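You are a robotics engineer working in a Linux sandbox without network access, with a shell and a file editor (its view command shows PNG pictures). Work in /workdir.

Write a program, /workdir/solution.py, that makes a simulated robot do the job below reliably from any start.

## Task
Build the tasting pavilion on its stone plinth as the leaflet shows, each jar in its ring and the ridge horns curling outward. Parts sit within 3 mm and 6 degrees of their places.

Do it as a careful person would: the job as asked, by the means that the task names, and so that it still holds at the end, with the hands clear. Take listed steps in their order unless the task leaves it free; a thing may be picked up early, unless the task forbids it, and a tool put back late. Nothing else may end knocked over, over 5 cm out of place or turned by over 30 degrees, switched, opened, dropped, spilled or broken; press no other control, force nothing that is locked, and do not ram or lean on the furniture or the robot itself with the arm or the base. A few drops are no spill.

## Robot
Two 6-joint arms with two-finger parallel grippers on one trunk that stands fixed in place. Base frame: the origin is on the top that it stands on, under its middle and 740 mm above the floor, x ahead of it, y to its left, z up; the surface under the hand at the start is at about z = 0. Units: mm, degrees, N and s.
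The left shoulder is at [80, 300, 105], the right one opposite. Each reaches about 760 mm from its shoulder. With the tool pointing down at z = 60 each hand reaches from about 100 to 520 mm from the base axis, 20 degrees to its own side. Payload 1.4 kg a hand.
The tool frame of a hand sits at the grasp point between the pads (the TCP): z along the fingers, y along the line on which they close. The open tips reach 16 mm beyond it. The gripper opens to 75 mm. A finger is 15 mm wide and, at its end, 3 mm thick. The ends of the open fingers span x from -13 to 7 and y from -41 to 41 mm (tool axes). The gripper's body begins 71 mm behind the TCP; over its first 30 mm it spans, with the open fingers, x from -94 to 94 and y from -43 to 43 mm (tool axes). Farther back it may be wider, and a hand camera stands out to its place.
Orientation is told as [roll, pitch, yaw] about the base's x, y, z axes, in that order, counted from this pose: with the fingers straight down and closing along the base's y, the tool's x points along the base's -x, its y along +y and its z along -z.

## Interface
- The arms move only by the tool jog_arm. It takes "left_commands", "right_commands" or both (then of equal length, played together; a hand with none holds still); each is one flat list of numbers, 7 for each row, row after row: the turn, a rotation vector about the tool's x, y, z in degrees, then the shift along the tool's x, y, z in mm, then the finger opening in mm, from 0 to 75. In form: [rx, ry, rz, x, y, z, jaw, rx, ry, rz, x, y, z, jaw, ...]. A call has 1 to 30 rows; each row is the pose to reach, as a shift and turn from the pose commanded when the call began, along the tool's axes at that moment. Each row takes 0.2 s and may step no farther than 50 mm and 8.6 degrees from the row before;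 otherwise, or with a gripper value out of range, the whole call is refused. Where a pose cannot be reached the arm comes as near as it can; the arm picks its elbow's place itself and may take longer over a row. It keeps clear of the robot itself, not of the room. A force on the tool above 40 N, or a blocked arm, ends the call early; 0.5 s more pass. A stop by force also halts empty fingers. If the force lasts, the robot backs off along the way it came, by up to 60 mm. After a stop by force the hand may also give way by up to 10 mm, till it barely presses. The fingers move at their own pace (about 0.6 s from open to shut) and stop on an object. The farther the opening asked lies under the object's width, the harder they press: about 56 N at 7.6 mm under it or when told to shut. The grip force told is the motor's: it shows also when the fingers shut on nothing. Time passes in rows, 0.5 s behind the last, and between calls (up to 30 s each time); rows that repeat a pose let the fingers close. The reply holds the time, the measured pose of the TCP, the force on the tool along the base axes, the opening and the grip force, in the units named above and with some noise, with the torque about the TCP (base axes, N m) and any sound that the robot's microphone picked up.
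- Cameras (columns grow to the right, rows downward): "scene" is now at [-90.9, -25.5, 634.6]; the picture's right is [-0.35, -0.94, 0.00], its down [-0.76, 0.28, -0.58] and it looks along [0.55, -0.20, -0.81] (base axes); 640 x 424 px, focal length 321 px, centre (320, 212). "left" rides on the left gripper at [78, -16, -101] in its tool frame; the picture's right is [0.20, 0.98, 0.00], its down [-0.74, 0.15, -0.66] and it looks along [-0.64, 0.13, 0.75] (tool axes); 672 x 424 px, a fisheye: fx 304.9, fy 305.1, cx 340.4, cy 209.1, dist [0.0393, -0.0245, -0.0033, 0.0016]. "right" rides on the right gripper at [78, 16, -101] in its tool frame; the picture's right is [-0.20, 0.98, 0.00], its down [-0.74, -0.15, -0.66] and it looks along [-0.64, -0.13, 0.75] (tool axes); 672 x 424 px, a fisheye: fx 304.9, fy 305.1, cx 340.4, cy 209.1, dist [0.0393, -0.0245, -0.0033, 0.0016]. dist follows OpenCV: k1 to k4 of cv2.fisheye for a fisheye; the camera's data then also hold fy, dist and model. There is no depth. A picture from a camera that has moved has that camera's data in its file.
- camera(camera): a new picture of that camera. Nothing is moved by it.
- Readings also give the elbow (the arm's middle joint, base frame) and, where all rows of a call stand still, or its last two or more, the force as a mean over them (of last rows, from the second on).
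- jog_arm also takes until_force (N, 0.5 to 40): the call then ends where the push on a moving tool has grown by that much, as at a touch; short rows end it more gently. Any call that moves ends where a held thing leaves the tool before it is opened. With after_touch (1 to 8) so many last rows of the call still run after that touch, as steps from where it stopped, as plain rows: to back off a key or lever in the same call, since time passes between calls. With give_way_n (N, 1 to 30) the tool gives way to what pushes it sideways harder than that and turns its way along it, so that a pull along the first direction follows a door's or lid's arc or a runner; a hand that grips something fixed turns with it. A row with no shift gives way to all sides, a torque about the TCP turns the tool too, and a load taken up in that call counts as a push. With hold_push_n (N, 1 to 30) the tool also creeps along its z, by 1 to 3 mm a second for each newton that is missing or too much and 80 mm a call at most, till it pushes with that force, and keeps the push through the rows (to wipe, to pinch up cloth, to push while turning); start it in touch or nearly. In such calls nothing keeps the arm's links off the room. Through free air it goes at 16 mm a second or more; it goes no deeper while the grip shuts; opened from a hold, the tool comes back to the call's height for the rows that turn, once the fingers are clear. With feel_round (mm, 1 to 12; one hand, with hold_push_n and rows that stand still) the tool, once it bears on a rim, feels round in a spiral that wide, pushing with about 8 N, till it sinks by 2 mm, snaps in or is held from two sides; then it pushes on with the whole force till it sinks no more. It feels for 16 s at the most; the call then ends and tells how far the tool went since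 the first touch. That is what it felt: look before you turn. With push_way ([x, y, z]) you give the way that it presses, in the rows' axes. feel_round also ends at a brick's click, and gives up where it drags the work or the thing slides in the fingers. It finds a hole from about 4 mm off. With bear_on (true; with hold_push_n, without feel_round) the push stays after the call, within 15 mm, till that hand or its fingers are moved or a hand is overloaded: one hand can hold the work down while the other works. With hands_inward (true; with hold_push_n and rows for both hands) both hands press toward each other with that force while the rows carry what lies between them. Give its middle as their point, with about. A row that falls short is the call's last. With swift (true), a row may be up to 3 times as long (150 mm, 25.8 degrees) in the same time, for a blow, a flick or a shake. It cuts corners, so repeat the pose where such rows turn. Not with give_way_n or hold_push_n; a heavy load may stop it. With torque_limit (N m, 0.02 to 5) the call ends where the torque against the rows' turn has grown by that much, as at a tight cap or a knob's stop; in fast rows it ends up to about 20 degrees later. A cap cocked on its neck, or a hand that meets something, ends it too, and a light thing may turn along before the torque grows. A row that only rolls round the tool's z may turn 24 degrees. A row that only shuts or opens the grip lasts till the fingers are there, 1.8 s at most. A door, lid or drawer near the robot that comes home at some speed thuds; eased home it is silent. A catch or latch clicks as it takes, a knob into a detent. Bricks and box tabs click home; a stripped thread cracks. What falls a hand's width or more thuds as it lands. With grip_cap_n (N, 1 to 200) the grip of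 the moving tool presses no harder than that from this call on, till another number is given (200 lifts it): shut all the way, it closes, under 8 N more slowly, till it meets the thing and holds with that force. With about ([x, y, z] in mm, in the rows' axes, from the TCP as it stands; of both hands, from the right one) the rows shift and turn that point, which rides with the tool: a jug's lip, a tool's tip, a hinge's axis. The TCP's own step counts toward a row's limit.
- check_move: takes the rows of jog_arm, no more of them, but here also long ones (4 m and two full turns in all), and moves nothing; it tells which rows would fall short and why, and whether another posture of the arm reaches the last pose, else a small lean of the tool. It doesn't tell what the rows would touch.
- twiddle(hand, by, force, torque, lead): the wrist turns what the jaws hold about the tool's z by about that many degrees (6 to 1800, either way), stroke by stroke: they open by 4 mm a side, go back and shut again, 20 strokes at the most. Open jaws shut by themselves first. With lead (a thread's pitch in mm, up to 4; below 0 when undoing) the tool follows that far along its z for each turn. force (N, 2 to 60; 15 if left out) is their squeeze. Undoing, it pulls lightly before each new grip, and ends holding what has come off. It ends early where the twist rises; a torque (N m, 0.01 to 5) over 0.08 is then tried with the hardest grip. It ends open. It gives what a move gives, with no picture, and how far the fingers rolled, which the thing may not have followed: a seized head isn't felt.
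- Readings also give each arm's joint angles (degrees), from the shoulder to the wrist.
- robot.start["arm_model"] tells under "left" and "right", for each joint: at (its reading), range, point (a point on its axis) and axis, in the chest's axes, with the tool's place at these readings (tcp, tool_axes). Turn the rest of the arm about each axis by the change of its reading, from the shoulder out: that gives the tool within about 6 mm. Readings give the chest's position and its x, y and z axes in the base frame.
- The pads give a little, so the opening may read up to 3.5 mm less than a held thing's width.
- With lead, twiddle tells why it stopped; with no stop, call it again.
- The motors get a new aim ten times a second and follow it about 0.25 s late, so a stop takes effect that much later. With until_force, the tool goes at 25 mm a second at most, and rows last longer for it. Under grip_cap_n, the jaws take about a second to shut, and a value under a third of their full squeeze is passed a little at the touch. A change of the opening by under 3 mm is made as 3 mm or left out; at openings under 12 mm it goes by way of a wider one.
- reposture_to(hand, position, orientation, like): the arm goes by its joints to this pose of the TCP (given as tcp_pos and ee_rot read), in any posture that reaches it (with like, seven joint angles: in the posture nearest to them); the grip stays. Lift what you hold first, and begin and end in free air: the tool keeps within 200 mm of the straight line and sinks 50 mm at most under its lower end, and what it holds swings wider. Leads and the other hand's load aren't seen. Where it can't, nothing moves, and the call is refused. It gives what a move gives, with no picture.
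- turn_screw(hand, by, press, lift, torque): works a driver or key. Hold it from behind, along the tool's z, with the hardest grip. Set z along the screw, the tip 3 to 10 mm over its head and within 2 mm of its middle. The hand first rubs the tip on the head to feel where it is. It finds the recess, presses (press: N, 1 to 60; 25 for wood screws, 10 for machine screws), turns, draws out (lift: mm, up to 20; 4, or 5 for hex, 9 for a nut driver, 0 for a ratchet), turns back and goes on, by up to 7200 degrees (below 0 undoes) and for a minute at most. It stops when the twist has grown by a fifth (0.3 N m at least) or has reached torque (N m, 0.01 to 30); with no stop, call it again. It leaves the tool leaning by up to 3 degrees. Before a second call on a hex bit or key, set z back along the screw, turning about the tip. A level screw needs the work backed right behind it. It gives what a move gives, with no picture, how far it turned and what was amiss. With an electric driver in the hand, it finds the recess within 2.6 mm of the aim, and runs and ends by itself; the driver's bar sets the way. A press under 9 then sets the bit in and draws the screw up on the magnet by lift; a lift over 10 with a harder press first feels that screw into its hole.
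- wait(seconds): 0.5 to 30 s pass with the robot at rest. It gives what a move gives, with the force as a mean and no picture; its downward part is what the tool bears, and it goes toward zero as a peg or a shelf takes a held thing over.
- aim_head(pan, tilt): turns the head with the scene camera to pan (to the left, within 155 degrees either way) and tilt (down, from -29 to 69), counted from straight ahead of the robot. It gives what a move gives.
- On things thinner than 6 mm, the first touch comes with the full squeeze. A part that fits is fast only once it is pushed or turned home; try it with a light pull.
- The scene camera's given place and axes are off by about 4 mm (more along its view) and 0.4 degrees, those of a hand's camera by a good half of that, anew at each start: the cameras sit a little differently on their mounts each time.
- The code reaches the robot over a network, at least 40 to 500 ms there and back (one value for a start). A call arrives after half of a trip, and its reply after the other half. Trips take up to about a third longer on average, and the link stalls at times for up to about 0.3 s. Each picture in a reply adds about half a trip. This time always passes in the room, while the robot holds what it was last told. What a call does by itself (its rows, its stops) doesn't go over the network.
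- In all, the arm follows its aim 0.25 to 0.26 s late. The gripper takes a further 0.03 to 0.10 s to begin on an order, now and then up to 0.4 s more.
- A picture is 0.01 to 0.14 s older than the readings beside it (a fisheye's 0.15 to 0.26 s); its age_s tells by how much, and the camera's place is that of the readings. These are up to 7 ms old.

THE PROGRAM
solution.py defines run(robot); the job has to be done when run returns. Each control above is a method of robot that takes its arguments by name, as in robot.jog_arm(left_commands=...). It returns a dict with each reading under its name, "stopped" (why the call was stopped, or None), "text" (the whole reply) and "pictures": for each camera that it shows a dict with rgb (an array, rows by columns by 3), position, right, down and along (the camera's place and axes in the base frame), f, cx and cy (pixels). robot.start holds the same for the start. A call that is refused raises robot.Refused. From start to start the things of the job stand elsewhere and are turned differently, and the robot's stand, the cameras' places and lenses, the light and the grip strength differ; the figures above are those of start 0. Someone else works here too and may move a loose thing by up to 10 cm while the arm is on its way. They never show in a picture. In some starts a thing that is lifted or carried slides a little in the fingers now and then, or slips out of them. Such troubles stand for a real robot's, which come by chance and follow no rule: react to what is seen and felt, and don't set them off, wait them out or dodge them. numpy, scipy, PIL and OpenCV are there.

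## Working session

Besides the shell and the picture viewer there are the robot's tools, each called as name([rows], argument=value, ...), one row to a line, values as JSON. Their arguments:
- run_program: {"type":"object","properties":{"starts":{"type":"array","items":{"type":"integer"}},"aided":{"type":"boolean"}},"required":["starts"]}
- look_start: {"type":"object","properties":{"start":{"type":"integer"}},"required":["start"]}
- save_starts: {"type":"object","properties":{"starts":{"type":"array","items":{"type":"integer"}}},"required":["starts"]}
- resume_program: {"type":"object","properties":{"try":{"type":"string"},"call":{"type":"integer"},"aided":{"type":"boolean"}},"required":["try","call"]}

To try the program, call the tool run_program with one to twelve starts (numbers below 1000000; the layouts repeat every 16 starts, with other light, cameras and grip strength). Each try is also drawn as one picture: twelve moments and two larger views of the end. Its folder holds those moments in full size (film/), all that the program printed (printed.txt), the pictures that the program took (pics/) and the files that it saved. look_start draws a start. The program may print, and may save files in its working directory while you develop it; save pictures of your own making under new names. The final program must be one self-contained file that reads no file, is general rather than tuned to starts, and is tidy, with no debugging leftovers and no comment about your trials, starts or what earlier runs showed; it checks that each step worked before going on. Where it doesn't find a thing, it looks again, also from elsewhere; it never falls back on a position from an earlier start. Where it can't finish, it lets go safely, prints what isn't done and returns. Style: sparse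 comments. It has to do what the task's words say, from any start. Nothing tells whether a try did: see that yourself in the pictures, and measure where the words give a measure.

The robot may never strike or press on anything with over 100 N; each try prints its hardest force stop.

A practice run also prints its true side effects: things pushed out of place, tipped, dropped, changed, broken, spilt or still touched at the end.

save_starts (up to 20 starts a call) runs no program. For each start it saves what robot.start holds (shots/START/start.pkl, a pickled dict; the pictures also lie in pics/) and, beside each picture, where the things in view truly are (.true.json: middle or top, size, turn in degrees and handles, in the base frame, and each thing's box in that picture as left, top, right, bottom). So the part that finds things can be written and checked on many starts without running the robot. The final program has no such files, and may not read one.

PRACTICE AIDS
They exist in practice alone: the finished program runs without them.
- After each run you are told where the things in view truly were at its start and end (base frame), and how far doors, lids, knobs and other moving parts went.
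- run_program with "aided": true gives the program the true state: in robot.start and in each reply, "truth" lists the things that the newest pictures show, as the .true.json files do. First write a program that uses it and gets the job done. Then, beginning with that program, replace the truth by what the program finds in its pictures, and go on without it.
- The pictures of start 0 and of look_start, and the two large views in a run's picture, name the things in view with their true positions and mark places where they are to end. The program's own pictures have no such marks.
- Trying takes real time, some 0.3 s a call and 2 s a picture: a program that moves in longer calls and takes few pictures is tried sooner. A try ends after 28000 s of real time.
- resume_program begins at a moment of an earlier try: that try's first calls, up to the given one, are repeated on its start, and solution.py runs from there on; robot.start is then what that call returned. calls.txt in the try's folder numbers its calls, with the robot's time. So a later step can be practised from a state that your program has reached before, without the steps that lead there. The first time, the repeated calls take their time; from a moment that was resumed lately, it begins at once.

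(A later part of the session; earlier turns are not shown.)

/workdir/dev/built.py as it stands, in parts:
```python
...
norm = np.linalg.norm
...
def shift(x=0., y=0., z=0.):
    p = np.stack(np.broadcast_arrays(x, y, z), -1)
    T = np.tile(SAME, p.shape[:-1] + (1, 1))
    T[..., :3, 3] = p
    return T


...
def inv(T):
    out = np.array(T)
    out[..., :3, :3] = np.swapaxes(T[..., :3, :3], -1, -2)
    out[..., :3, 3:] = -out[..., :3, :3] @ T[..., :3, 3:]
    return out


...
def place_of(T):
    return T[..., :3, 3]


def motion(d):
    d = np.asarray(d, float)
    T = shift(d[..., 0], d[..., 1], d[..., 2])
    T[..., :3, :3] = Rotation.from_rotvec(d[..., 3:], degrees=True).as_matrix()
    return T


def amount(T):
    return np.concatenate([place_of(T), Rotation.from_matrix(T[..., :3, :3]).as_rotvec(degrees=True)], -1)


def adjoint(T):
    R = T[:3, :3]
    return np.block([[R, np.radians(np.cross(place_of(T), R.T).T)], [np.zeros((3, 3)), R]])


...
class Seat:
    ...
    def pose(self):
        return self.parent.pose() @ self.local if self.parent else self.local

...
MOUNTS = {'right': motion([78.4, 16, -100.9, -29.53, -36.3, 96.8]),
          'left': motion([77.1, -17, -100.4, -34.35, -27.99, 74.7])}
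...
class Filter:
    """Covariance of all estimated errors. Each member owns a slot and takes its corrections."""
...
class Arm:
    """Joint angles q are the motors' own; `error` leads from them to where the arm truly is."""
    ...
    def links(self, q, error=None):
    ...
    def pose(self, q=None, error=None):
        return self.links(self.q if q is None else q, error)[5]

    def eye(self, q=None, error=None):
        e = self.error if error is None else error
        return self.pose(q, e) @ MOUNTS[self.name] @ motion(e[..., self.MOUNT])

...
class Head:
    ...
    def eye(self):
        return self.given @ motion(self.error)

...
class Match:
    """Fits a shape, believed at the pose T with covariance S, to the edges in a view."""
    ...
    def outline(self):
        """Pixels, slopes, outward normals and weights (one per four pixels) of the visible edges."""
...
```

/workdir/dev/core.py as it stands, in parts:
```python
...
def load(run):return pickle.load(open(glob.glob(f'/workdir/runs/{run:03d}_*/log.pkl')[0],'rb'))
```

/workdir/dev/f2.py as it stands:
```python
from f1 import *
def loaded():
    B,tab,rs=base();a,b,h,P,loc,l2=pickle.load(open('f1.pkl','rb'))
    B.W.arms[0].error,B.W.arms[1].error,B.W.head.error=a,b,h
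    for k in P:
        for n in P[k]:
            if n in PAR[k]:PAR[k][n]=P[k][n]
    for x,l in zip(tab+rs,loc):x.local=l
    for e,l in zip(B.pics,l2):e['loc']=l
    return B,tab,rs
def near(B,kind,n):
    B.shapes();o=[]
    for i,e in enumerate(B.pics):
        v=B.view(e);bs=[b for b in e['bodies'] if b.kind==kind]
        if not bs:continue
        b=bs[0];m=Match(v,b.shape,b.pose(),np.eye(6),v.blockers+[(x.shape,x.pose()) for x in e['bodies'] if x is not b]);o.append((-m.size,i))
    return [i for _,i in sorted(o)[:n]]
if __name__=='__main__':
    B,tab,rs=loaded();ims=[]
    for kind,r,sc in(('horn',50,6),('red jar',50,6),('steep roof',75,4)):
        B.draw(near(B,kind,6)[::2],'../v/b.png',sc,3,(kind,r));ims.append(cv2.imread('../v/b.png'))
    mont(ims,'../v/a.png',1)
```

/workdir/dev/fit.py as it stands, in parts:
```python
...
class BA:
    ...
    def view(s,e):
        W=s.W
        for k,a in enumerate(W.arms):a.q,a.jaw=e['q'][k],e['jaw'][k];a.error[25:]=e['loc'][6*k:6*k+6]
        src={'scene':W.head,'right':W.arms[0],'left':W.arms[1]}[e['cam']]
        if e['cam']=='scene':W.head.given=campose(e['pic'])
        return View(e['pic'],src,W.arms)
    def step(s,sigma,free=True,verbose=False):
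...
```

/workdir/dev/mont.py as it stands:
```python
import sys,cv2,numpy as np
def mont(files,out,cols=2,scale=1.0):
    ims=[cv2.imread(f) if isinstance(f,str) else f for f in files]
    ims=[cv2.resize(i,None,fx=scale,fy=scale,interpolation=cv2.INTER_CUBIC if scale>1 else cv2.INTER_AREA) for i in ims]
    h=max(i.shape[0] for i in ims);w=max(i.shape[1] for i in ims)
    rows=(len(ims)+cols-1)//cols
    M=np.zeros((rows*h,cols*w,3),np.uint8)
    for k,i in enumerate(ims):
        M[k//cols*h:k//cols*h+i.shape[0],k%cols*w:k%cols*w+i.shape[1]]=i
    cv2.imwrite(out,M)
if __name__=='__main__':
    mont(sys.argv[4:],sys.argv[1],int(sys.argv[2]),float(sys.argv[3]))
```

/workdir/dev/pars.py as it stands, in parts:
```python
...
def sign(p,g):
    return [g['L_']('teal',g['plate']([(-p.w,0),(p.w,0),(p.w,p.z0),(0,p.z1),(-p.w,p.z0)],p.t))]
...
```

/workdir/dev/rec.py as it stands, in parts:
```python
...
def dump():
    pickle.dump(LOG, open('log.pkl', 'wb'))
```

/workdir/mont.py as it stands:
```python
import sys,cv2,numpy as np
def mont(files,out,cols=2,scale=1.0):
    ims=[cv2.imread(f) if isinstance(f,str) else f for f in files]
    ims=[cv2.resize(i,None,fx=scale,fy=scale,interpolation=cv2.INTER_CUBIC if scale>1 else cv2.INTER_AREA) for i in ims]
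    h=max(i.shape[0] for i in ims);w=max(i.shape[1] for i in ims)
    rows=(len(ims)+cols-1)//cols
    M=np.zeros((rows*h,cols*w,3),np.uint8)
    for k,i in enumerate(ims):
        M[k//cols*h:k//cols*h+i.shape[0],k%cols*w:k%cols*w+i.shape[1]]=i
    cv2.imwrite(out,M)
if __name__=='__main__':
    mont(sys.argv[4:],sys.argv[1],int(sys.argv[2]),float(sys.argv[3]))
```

View /workdir/v/a.png

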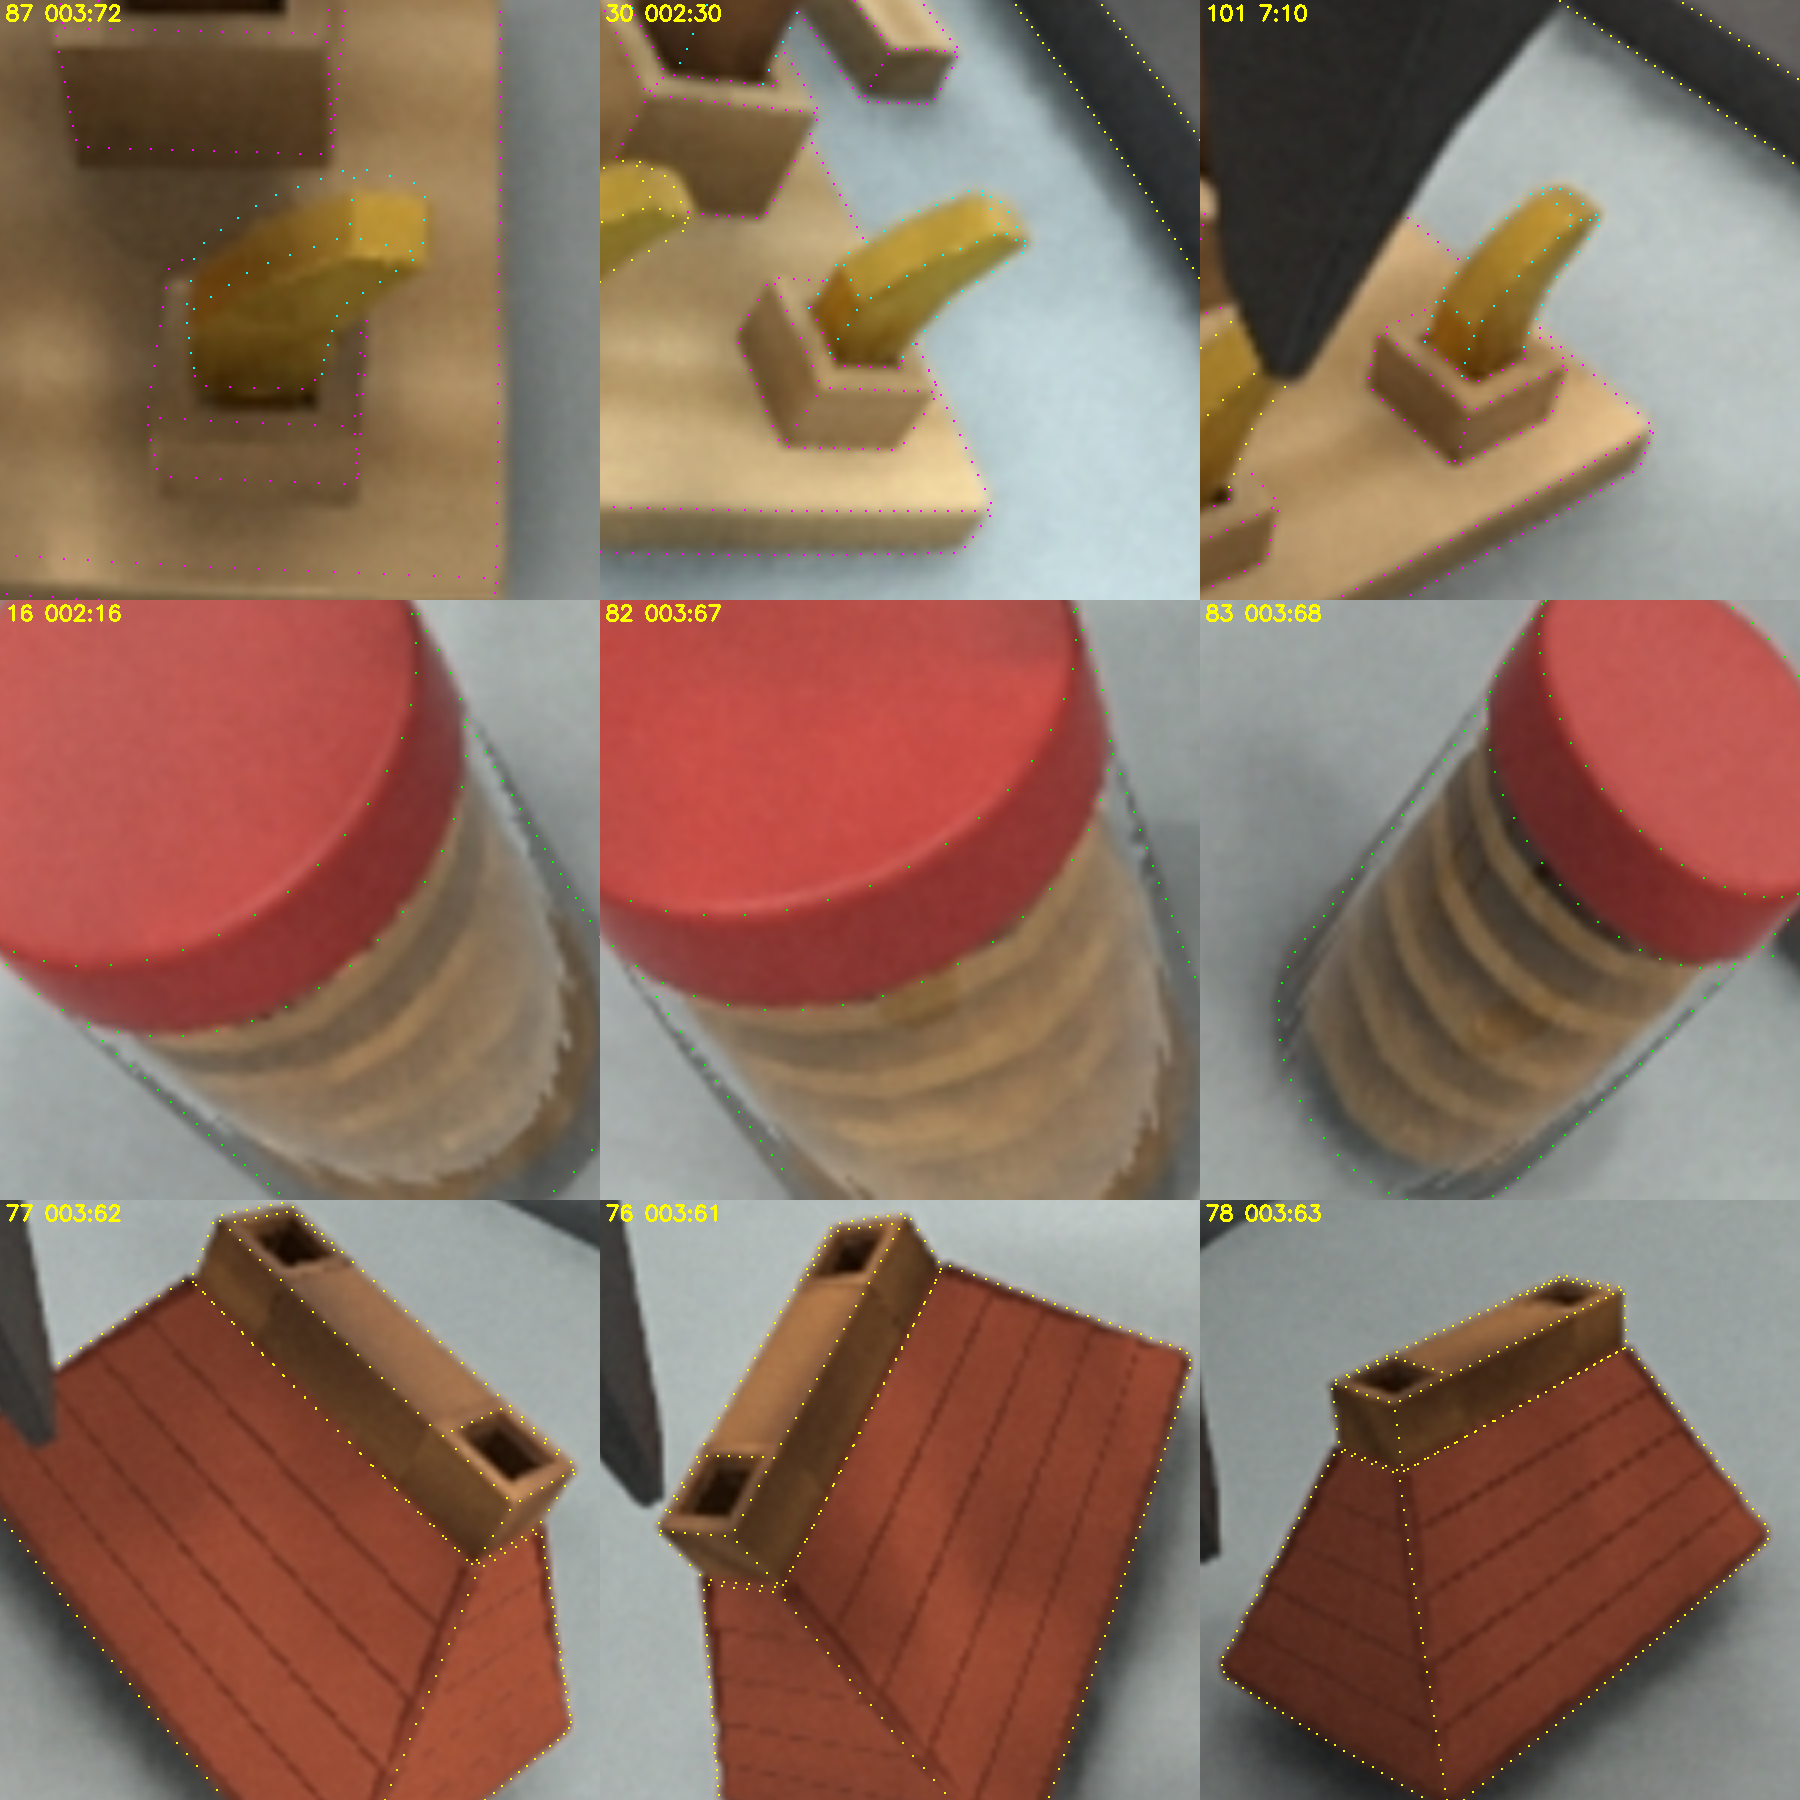

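```bash
cd /workdir/dev && cat > f3.py <<'E'
from f2 import *
B,tab,rs=loaded()
B.pics=[e for e in B.pics if not(e['name'].startswith('003') and int(e['name'][4:])>=71)]
Arm.DOUBT[25:]=[3,3,3,1,1,1]
for sg in(1.5,1.2,1,1,.8,.8):B.step(sg)
B.step(.8,verbose=True)
for b in tab+rs[:1]:print(b.kind,amount(inv(B.prior[b][0])@b.local))
out=[]
for e in B.pics:
    if e['cam']=='scene':continue
    v=B.view(e);items=[(b.shape,b.pose()) for b in e['bodies']];I=np.zeros((6,6))
    for k,b in enumerate(e['bodies']):
        m=Match(v,b.shape,items[k][1],np.eye(6),v.blockers+items[:k]+items[k+1:])
        if m.size<6 or norm(place_of(items[k][1])-place_of(v.pose))>520:continue
        u,sl,nr,w=m.outline();J=np.einsum('ij,ijk->ik',nr,sl)@adjoint(inv(items[k][1])@v.pose);I+=J.T@(J*(w/.16/(1+m.size/50))[:,None])
    out.append((e['name'],e['cam'],e['q'][e['cam']=='left'],v.pose,I))
pickle.dump(out,open('cams.pkl','wb'))
E
python f3.py | tail -32
cat > f4.py <<'E'
from core import *
from scipy.optimize import least_squares
C=pickle.load(open('cams.pkl','rb'))
for h in('right','left'):
    a=Arm(h,Filter());D=[c for c in C if c[1]==h and np.linalg.eigvalsh(c[4])[0]>.5];q=np.array([c[2] for c in D]);T=np.array([c[3] for c in D])
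    Wt=np.array([np.linalg.cholesky(np.linalg.inv(np.linalg.inv(c[4])+np.diag([.15,.15,.15,.04,.04,.04])**2)).T for c in D])
    dq=np.sign(np.diff(q,axis=0,prepend=q[:1]))
    def model(x,f):
        e=np.r_[x[:25],np.zeros(6)];qq=q+f(x[25:]);return a.eye(qq,e)
    def test(name,n,f,sd=1.,base=2.,ln=1.):
        P=Arm.DOUBT[:25].copy();P[9:12]=base;P[12:16]=ln;P[:6]=3;P[6:9]=1
        def r(x):return np.r_[np.einsum('ijk,ik->ij',Wt,amount(inv(T)@model(x,f))).ravel(),x[:25]/P,x[25:]/sd]
        s=least_squares(r,np.zeros(25+n));res=amount(inv(T)@model(s.x,f))
        print(h,len(D),name,round(s.cost),np.sqrt((res**2).mean(0)),'\n   ',s.x)
    test('plain',0,lambda x:0)
    test('nobase',0,lambda x:0,base=.01,ln=.01)
    test('gain',6,lambda x:x*(q-q.mean(0))/57,base=.01,ln=.01)
    test('dir',6,lambda x:x*dq,base=.01,ln=.01)
    test('sin',12,lambda x:x[:6]*np.sin(np.radians(q))+x[6:]*np.cos(np.radians(q)),base=.01,ln=.01)
    test('sin+base',12,lambda x:x[:6]*np.sin(np.radians(q))+x[6:]*np.cos(np.radians(q)))
E
python f4.py
```

```text
1.5 jar:0.78/0.45 long beam:0.79/0.39 plinth:0.77/0.44 short beam:0.79/0.39 steep roof:0.77/0.47 wide roof:0.78/0.38 rack:0.77/0.48 post:0.72/0.54 horn:0.75/0.50 sign:0.78/0.47
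1.2 jar:0.76/0.43 long beam:0.78/0.28 plinth:0.75/0.37 short beam:0.78/0.30 steep roof:0.76/0.37 wide roof:0.77/0.33 rack:0.75/0.41 post:0.70/0.43 horn:0.73/0.43 sign:0.77/0.40
1 jar:0.74/0.44 long beam:0.78/0.25 plinth:0.74/0.35 short beam:0.77/0.28 steep roof:0.74/0.35 wide roof:0.76/0.34 rack:0.74/0.36 post:0.69/0.38 horn:0.72/0.39 sign:0.76/0.36
1 jar:0.74/0.43 long beam:0.78/0.24 plinth:0.74/0.34 short beam:0.77/0.28 steep roof:0.74/0.35 wide roof:0.76/0.32 rack:0.74/0.36 post:0.69/0.36 horn:0.72/0.38 sign:0.76/0.35
0.8 jar:0.71/0.42 long beam:0.77/0.22 plinth:0.72/0.33 short beam:0.76/0.26 steep roof:0.73/0.33 wide roof:0.75/0.32 rack:0.72/0.33 post:0.67/0.33 horn:0.70/0.34 sign:0.74/0.32
0.8 jar:0.72/0.39 long beam:0.77/0.21 plinth:0.72/0.33 short beam:0.76/0.25 steep roof:0.73/0.33 wide roof:0.75/0.29 rack:0.72/0.32 post:0.67/0.32 horn:0.70/0.33 sign:0.74/0.32
0.8 jar:0.72/0.38 long beam:0.77/0.20 plinth:0.72/0.33 short beam:0.76/0.25 steep roof:0.73/0.32 wide roof:0.75/0.26 rack:0.72/0.31 post:0.67/0.32 horn:0.70/0.33 sign:0.74/0.32
plinth a=194.56(0.1) b=249.51(0.1) z0=2.89(0.0) z1=19.08(0.0) sa=15.10(0.0) sb=99.99(0.1) sc=7.79(0.0) sd=93.14(0.1) sz=30.12(0.0) sx=-82.40(0.0) o=26.20(0.0) m=19.33(0.0) oz=42.13(0.0) h=12.50(0.0) ox=47.97(0.0) oy=69.93(0.0) t=5.72(0.0) ro=53.66(0.0) ri=47.27(0.0) rz=27.05(0.0) ry=26.99(0.0)
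rack a=89.41(0.1) b=249.34(0.1) x=0.11(0.0) y=0.04(0.0) z=8.63(0.0) sa=9.56(0.1) sb=102.71(0.2) sc=9.10(0.2) sd=94.40(0.3) sz=18.05(0.1) sx=-27.97(0.1) sy=60.01(0.1) o=30.24(0.0) m=19.81(0.1) oz=29.89(0.0) ha=20.20(0.1) hb=20.29(0.1) hc=11.58(0.2) hd=11.67(0.3) hz=20.90(0.1) hx=-24.98(0.1) h0=-99.98(0.1) h1=-45.00(0.1)
jar d=44.46(0.0) g=44.24(0.0) z0=49.73(0.0) z1=60.68(0.0)
post a=16.15(0.0) s=114.97(0.1) d=7.93(0.1) z1=134.37(0.3) z2=138.47(0.1) t=3.39(0.2)
long beam a=17.97(0.0) b=190.14(0.1) h=11.81(0.0) d=8.85(0.1) r=70.15(0.1)
short beam a=18.03(0.0) b=145.69(0.1) h=11.70(0.0) d=8.87(0.1) r=48.03(0.1)
wide roof a=176.55(0.1) b=224.45(0.1) e0=23.18(0.1) e1=23.34(0.1) ta=54.12(1.1) tb=98.92(1.7) tz=45.14(0.1) ca=50.29(0.1) cb=92.19(0.1) cz=59.92(0.1) ma=29.85(0.1) mb=63.61(0.1) ia=27.19(0.1) ib=61.40(0.2) ch=3.02(0.1) fz=45.62(0.1)
steep roof a=61.91(0.2) b=104.01(0.1) e0=10.38(0.1) e1=13.31(0.2) ta=16.03(0.1) tb=66.47(0.1) tz=59.78(0.1) ra=15.90(0.1) rb=64.04(0.1) rz=72.43(0.1) na=26.57(0.4) nb=59.17(0.4) ha=14.17(0.3) hb=11.48(0.2) hy=24.03(0.1)
horn w=6.47(0.1) t=8.04(0.0) z0=12.38(3.0) y1=6.38(0.1) y2=-0.89(0.2) y3=-9.58(0.2) z3=33.17(0.1) y4=-16.64(0.2) z4=31.59(0.2) y5=-8.68(0.2) z6=13.64(0.8)
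sign w=44.97(0.0) t=5.05(0.0) z0=37.69(0.2) z1=49.85(0.2)
swell -0.13472720685444706 local sd [0.62 0.69 0.81 0.24 0.24 0.14]
[-0.43 -0.38  0.28  0.47 -0.71 -3.94  0.03  0.06  0.41  4.7   3.14 -0.55 -0.13  0.   -0.04  0.2  -0.82  0.15  0.27  0.85  0.65  3.72 -0.13  0.04 -0.05]
[-0.1   0.03 -0.18  0.01 -0.54  1.81  0.05  0.05  0.22  0.71 -1.27  0.13  0.25  0.17  0.08 -0.18 -0.46 -0.18 -0.02 -0.9   0.5   1.26 -0.11  0.07  0.13]
[ 3.79  3.28 -0.4  -0.29 -0.3  -0.07]
green jar [ 0.33 -0.54  0.25  0.06 -0.02  0.  ]
long beam [-0.12 -0.54  0.11  0.01  0.    0.05]
long beam [-0.56  0.46 -0.11  0.03  0.02 -0.45]
plinth [ 0.39  0.1  -0.5   0.06  0.18 -0.04]
red jar [-0.32  0.21  0.65  0.05 -0.03 -0.  ]
short beam [ 0.27  0.1  -0.34  0.09 -0.02  0.  ]
short beam [ 0.33  0.57 -0.14 -0.05 -0.   -0.06]
steep roof [ 0.08  0.03 -0.06  0.02 -0.02 -0.31]
wide roof [-0.09  0.09  0.   -0.17  0.05 -0.11]
rack [ 0.07 -0.41  0.14  0.01  0.05  0.06]
right 85 plain 3031 [0.71 0.83 0.72 0.21 0.2  0.18] 
    [-0.48 -0.79  1.42  0.44 -0.71 -3.99  0.05 -0.13  0.97  5.3   3.4   1.29 -0.16  0.57  0.11  3.13 -0.8   0.12  0.17  0.76  0.78  3.3  -0.2   0.06 -0.04]
right 85 nobase 13222 [1.83 1.6  1.82 0.28 0.23 0.22] 
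    [-0.02  0.17 -2.32  0.23 -0.85 -3.56 -0.    0.48  0.43  0.26  0.18  0.01 -0.03  0.03  0.01 -0.   -1.27  0.25  0.27  1.44  1.2   5.12 -0.07 -0.04 -0.17]
right 85 gain 10641 [1.54 1.55 1.52 0.29 0.24 0.26] 
    [-0.07  2.68 -4.66  0.76 -0.87 -3.6  -0.43  0.81  0.    0.16  0.18 -0.    0.    0.04  0.01  0.   -0.91  0.31  0.76  1.55  0.11  5.76 -0.11 -0.05 -0.18 -0.4   3.46 -0.28 -0.6  -0.24 -0.14]
right 85 dir 12406 [1.8  1.6  1.74 0.28 0.23 0.21] 
    [-0.01  0.18 -2.03  0.13 -0.86 -3.55 -0.    0.44  0.4   0.25  0.18  0.   -0.04  0.03  0.01 -0.   -1.34  0.25  0.13  1.47  1.46  4.8  -0.08 -0.05 -0.18 -0.14  0.01  0.01 -0.01 -0.04 -0.05]
right 85 sin 10166 [1.53 1.47 1.46 0.29 0.22 0.27] 
    [-0.47  3.57 -5.56  0.6  -1.61 -3.69 -0.66  1.04 -0.2   0.16  0.16 -0.    0.01  0.03  0.01  0.   -0.8   0.33  0.93  1.58 -0.23  6.07 -0.11 -0.04 -0.18 -0.48  6.03 -0.48  0.12  0.76 -0.24
  0.38  0.52  0.4   0.85  0.31  0.12]
right 85 sin+base 2711 [0.71 0.76 0.72 0.21 0.2  0.16] 
    [-0.45  0.07 -0.79 -0.08 -0.75 -4.04 -0.21  0.25  0.73  5.58  3.47  1.52  1.09  0.34  0.1   4.13 -0.66  0.13  0.41  0.75  0.31  3.78 -0.25  0.08 -0.02  0.06  2.19  0.11  0.56  0.06 -0.04
 -0.04  0.7   0.27  0.7   0.3   0.05]
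left 11 plain 371 [0.69 0.65 0.46 0.14 0.24 0.2 ] 
    [-0.   -0.43 -2.47 -0.2  -0.49  1.83  0.06  0.56  0.4   0.7  -1.75  1.07  1.02  1.57  0.44 -0.09 -0.53 -0.31  0.13 -1.41  0.35  1.87 -0.3   0.14  0.23]
left 11 nobase 556 [0.97 0.7  0.85 0.16 0.24 0.21] 
    [-0.01  0.19 -3.83  0.33 -0.4   1.82  0.03  0.63  0.2   0.   -0.01  0.    0.01  0.01  0.    0.   -0.59 -0.38  0.29 -1.69  0.22  2.64 -0.28  0.16  0.27]
left 11 gain 436 [0.76 0.54 0.75 0.16 0.24 0.22] 
    [-0.03 -0.29 -3.63  0.4  -0.43  1.79  0.13  0.56  0.33  0.   -0.01  0.   -0.    0.    0.    0.   -0.55 -0.42  0.36 -1.85  0.05  2.69 -0.3   0.16  0.28 -0.15 -0.51  0.36 -0.05 -0.14  0.05]
left 11 dir 428 [0.96 0.64 0.75 0.15 0.23 0.19] 
    [-0.02 -0.01 -4.22  0.29 -0.44  1.85  0.07  0.68  0.15  0.   -0.01  0.    0.    0.    0.   -0.   -0.59 -0.4   0.2  -1.77  0.3   2.22 -0.1   0.15  0.27  0.03 -0.03  0.21 -0.06  0.18  0.11]
left 11 sin 359 [0.86 0.49 0.54 0.14 0.21 0.22] 
    [-0.73 -5.29 -0.57  0.1  -1.5   1.68  0.67  0.18  0.8   0.   -0.01  0.    0.    0.    0.    0.   -0.36 -0.41  0.62 -1.74 -0.5   3.17 -0.49  0.23  0.33 -0.61 -4.92 -1.31  0.42  1.25  0.1
  0.51  1.94 -0.11 -0.08  0.26  0.2 ]
left 11 sin+base 276 [0.85 0.52 0.3  0.11 0.22 0.16] 
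    [-0.46 -4.47  0.75  0.44 -1.69  1.93  0.62  0.01  0.58  1.42 -2.93 -1.04  0.23  0.69  0.16 -1.23 -0.49 -0.24  0.22 -1.13  0.23  2.21 -0.55  0.2   0.27 -0.19 -4.54 -0.65 -0.05  1.38  0.25
  0.6   0.88  0.   -0.12  0.28 -0.02]
```

```bash
cd /workdir/dev && cat > f5.py <<'E'
from core import *
from scipy.optimize import least_squares
C=pickle.load(open('cams.pkl','rb'))
for h in('right',):
    a=Arm(h,Filter());D=[c for c in C if c[1]==h and np.linalg.eigvalsh(c[4])[0]>.5];q=np.array([c[2] for c in D]);T=np.array([c[3] for c in D])
    Wt=np.array([np.linalg.cholesky(np.linalg.inv(np.linalg.inv(c[4])+np.diag([.15,.15,.15,.04,.04,.04])**2)).T for c in D])
    def model(x,links):
        e=np.r_[x[:25],np.zeros(6)];F=a.links(q,e);out=F[5]@MOUNTS[h]@motion(e[19:25])
        for k,l in reversed(list(enumerate(links))):
            G=F[l] if l>=0 else shift(60,-300,0)
            out=G@motion(x[25+6*k:31+6*k])@inv(G)@out
        return out
    def test(links,base=2.,show=False):
        P=Arm.DOUBT[:25].copy();P[9:12]=base;P[12:16]=.01;P[:6]=3;P[6:9]=1;n=6*len(links)
        def r(x):return np.r_[np.einsum('ijk,ik->ij',Wt,amount(inv(T)@model(x,links))).ravel(),x[:25]/P,x[25:]/np.tile([2,2,2,.5,.5,.5],len(links))]
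        s=least_squares(r,np.zeros(25+n));res=amount(inv(T)@model(s.x,links))
        print(links,round(s.cost),np.sqrt((res**2).mean(0)),'\n   ',s.x[:25],'\n   ',s.x[25:])
        if show:
            for c,rr in zip(D,res):
                if norm(rr[:3])>1.3:print(c[0],rr,c[2].round())
    test([])
    for l in(-1,0,1,2,3,4):test([l])
    test([-1,0,1,2,3,4],show=True)
E
python f5.py
```

```text
[] 3188 [0.69 0.85 0.78 0.23 0.19 0.18] 
    [-0.48 -0.57  1.3   0.44 -0.71 -3.99  0.04 -0.12  0.74  5.33  3.31 -0.43 -0.01  0.01  0.    0.01 -0.66  0.14  0.48  0.81  0.23  4.03 -0.17  0.05 -0.05] 
    []
[-1] 2619 [0.68 0.67 0.66 0.21 0.17 0.16] 
    [-0.47 -0.3   1.12  0.44 -0.69 -4.01  0.04 -0.09  0.69  2.99  1.68 -0.43 -0.01  0.    0.    0.01 -0.73  0.13  0.41  0.78  0.4   4.04 -0.08  0.07 -0.04] 
    [ 2.99  1.68 -0.41 -0.04 -0.36 -0.01]
[0] 3122 [0.67 0.83 0.78 0.22 0.19 0.18] 
    [-0.47 -0.89  1.83  0.43 -0.72 -3.99  0.05 -0.19  0.83  5.16  3.31 -0.16 -0.01 -0.   -0.    0.01 -0.64  0.14  0.49  0.79  0.19  4.03 -0.19  0.06 -0.04] 
    [ 0.89 -0.   -0.17 -0.02  0.08 -0.01]
[1] 3171 [0.69 0.85 0.77 0.23 0.19 0.18] 
    [-0.54 -0.52  1.22  0.49 -0.72 -4.    0.04 -0.12  0.74  5.34  3.24 -0.58 -0.    0.01  0.    0.01 -0.68  0.15  0.45  0.82  0.28  3.97 -0.18  0.06 -0.05] 
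    [-0.17  0.11 -0.21 -0.01 -0.01  0.05]
[2] 3145 [0.67 0.84 0.78 0.23 0.19 0.18] 
    [-0.46 -0.76  1.66  0.45 -0.72 -4.04  0.05 -0.17  0.81  5.25  3.29 -0.33 -0.01  0.    0.    0.01 -0.64  0.14  0.5   0.8   0.18  4.06 -0.18  0.07 -0.04] 
    [ 0.79  0.31  0.07  0.    0.05 -0.07]
[3] 2985 [0.69 0.83 0.76 0.21 0.2  0.18] 
    [-0.51 -0.87  0.72  0.5  -0.68 -3.88  0.06  0.    0.88  5.27  3.31  1.04 -0.01 -0.   -0.    0.   -0.79  0.12  0.17  0.74  0.76  3.26 -0.2   0.05 -0.05] 
    [ 0.92  0.23 -3.25  0.04  0.01  0.15]
[4] 3110 [0.67 0.82 0.8  0.22 0.19 0.18] 
    [-0.49 -0.82  0.77  0.56 -0.68 -3.89  0.05 -0.01  0.67  5.18  3.25 -0.78 -0.01 -0.   -0.    0.01 -0.69  0.14  0.36  0.79  0.4   3.67 -0.19  0.07 -0.04] 
    [ 1.12  0.18 -0.65  0.02  0.02  0.11]
[-1, 0, 1, 2, 3, 4] 2385 [0.67 0.66 0.63 0.2  0.17 0.16] 
    [-0.47 -0.41 -0.17  0.59 -0.64 -3.82  0.05  0.14  0.71  3.02  1.61  0.04 -0.   -0.   -0.    0.   -0.88  0.11  0.07  0.74  1.01  3.17 -0.1   0.08 -0.02] 
    [ 3.02  1.61  0.06 -0.03 -0.37 -0.01 -0.33  0.35  0.04  0.07 -0.05 -0.01 -0.02  0.35 -0.18  0.02 -0.01  0.02 -0.59  0.35 -0.07 -0.06 -0.   -0.23  0.69  0.36 -3.06  0.05  0.02  0.28  0.69
  0.32 -0.12  0.02  0.01  0.11]
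002:12 [-1.78 -0.05  0.57  0.08  0.08  0.06] [-45.  18.  80.  86.  99.  51.]
002:15 [-3.81 -1.46  0.65 -0.44  0.68  0.34] [-7. 31. 74. 64. 96.  8.]
002:20 [-0.75 -0.65 -1.36 -0.07  0.16 -0.04] [ 79.   8. 101.  70.  89.  59.]
002:21 [-0.73 -0.6  -1.34 -0.06  0.15 -0.04] [ 79.   8. 101.  70.  89.  59.]
003:50 [ 0.26  1.38 -0.01  0.22  0.14 -0.16] [-53. -11. 124.  43.  89.  -3.]
003:51 [-0.42  0.51  1.96  0.67  0.42  0.58] [-53. -21. 141.  35.  89.  -3.]
003:59 [-0.32 -1.77 -0.41 -0.55  0.17  0.28] [-25.  31.  75.  50.  92.   4.]
003:60 [-1.1  -2.47  1.32 -0.71  0.69  0.3 ] [-23.  32.  82.  40.  93.   6.]
003:61 [ 1.49 -1.96 -0.02 -0.85 -0.54  0.17] [-28.  29.  77.  44.  91.  62.]
003:64 [ 0.74 -1.98  0.4  -0.4  -0.28  0.02] [-15.  16.  86.  54.  84. -14.]
003:70 [-0.12  1.11  0.68  0.06 -0.1   0.16] [22. 25. 89. 57. 87. 32.]
7:11 [ 0.21  0.43 -3.93 -0.17 -0.35 -0.43] [-62. -24. 143.  13.  78.  -8.]
```

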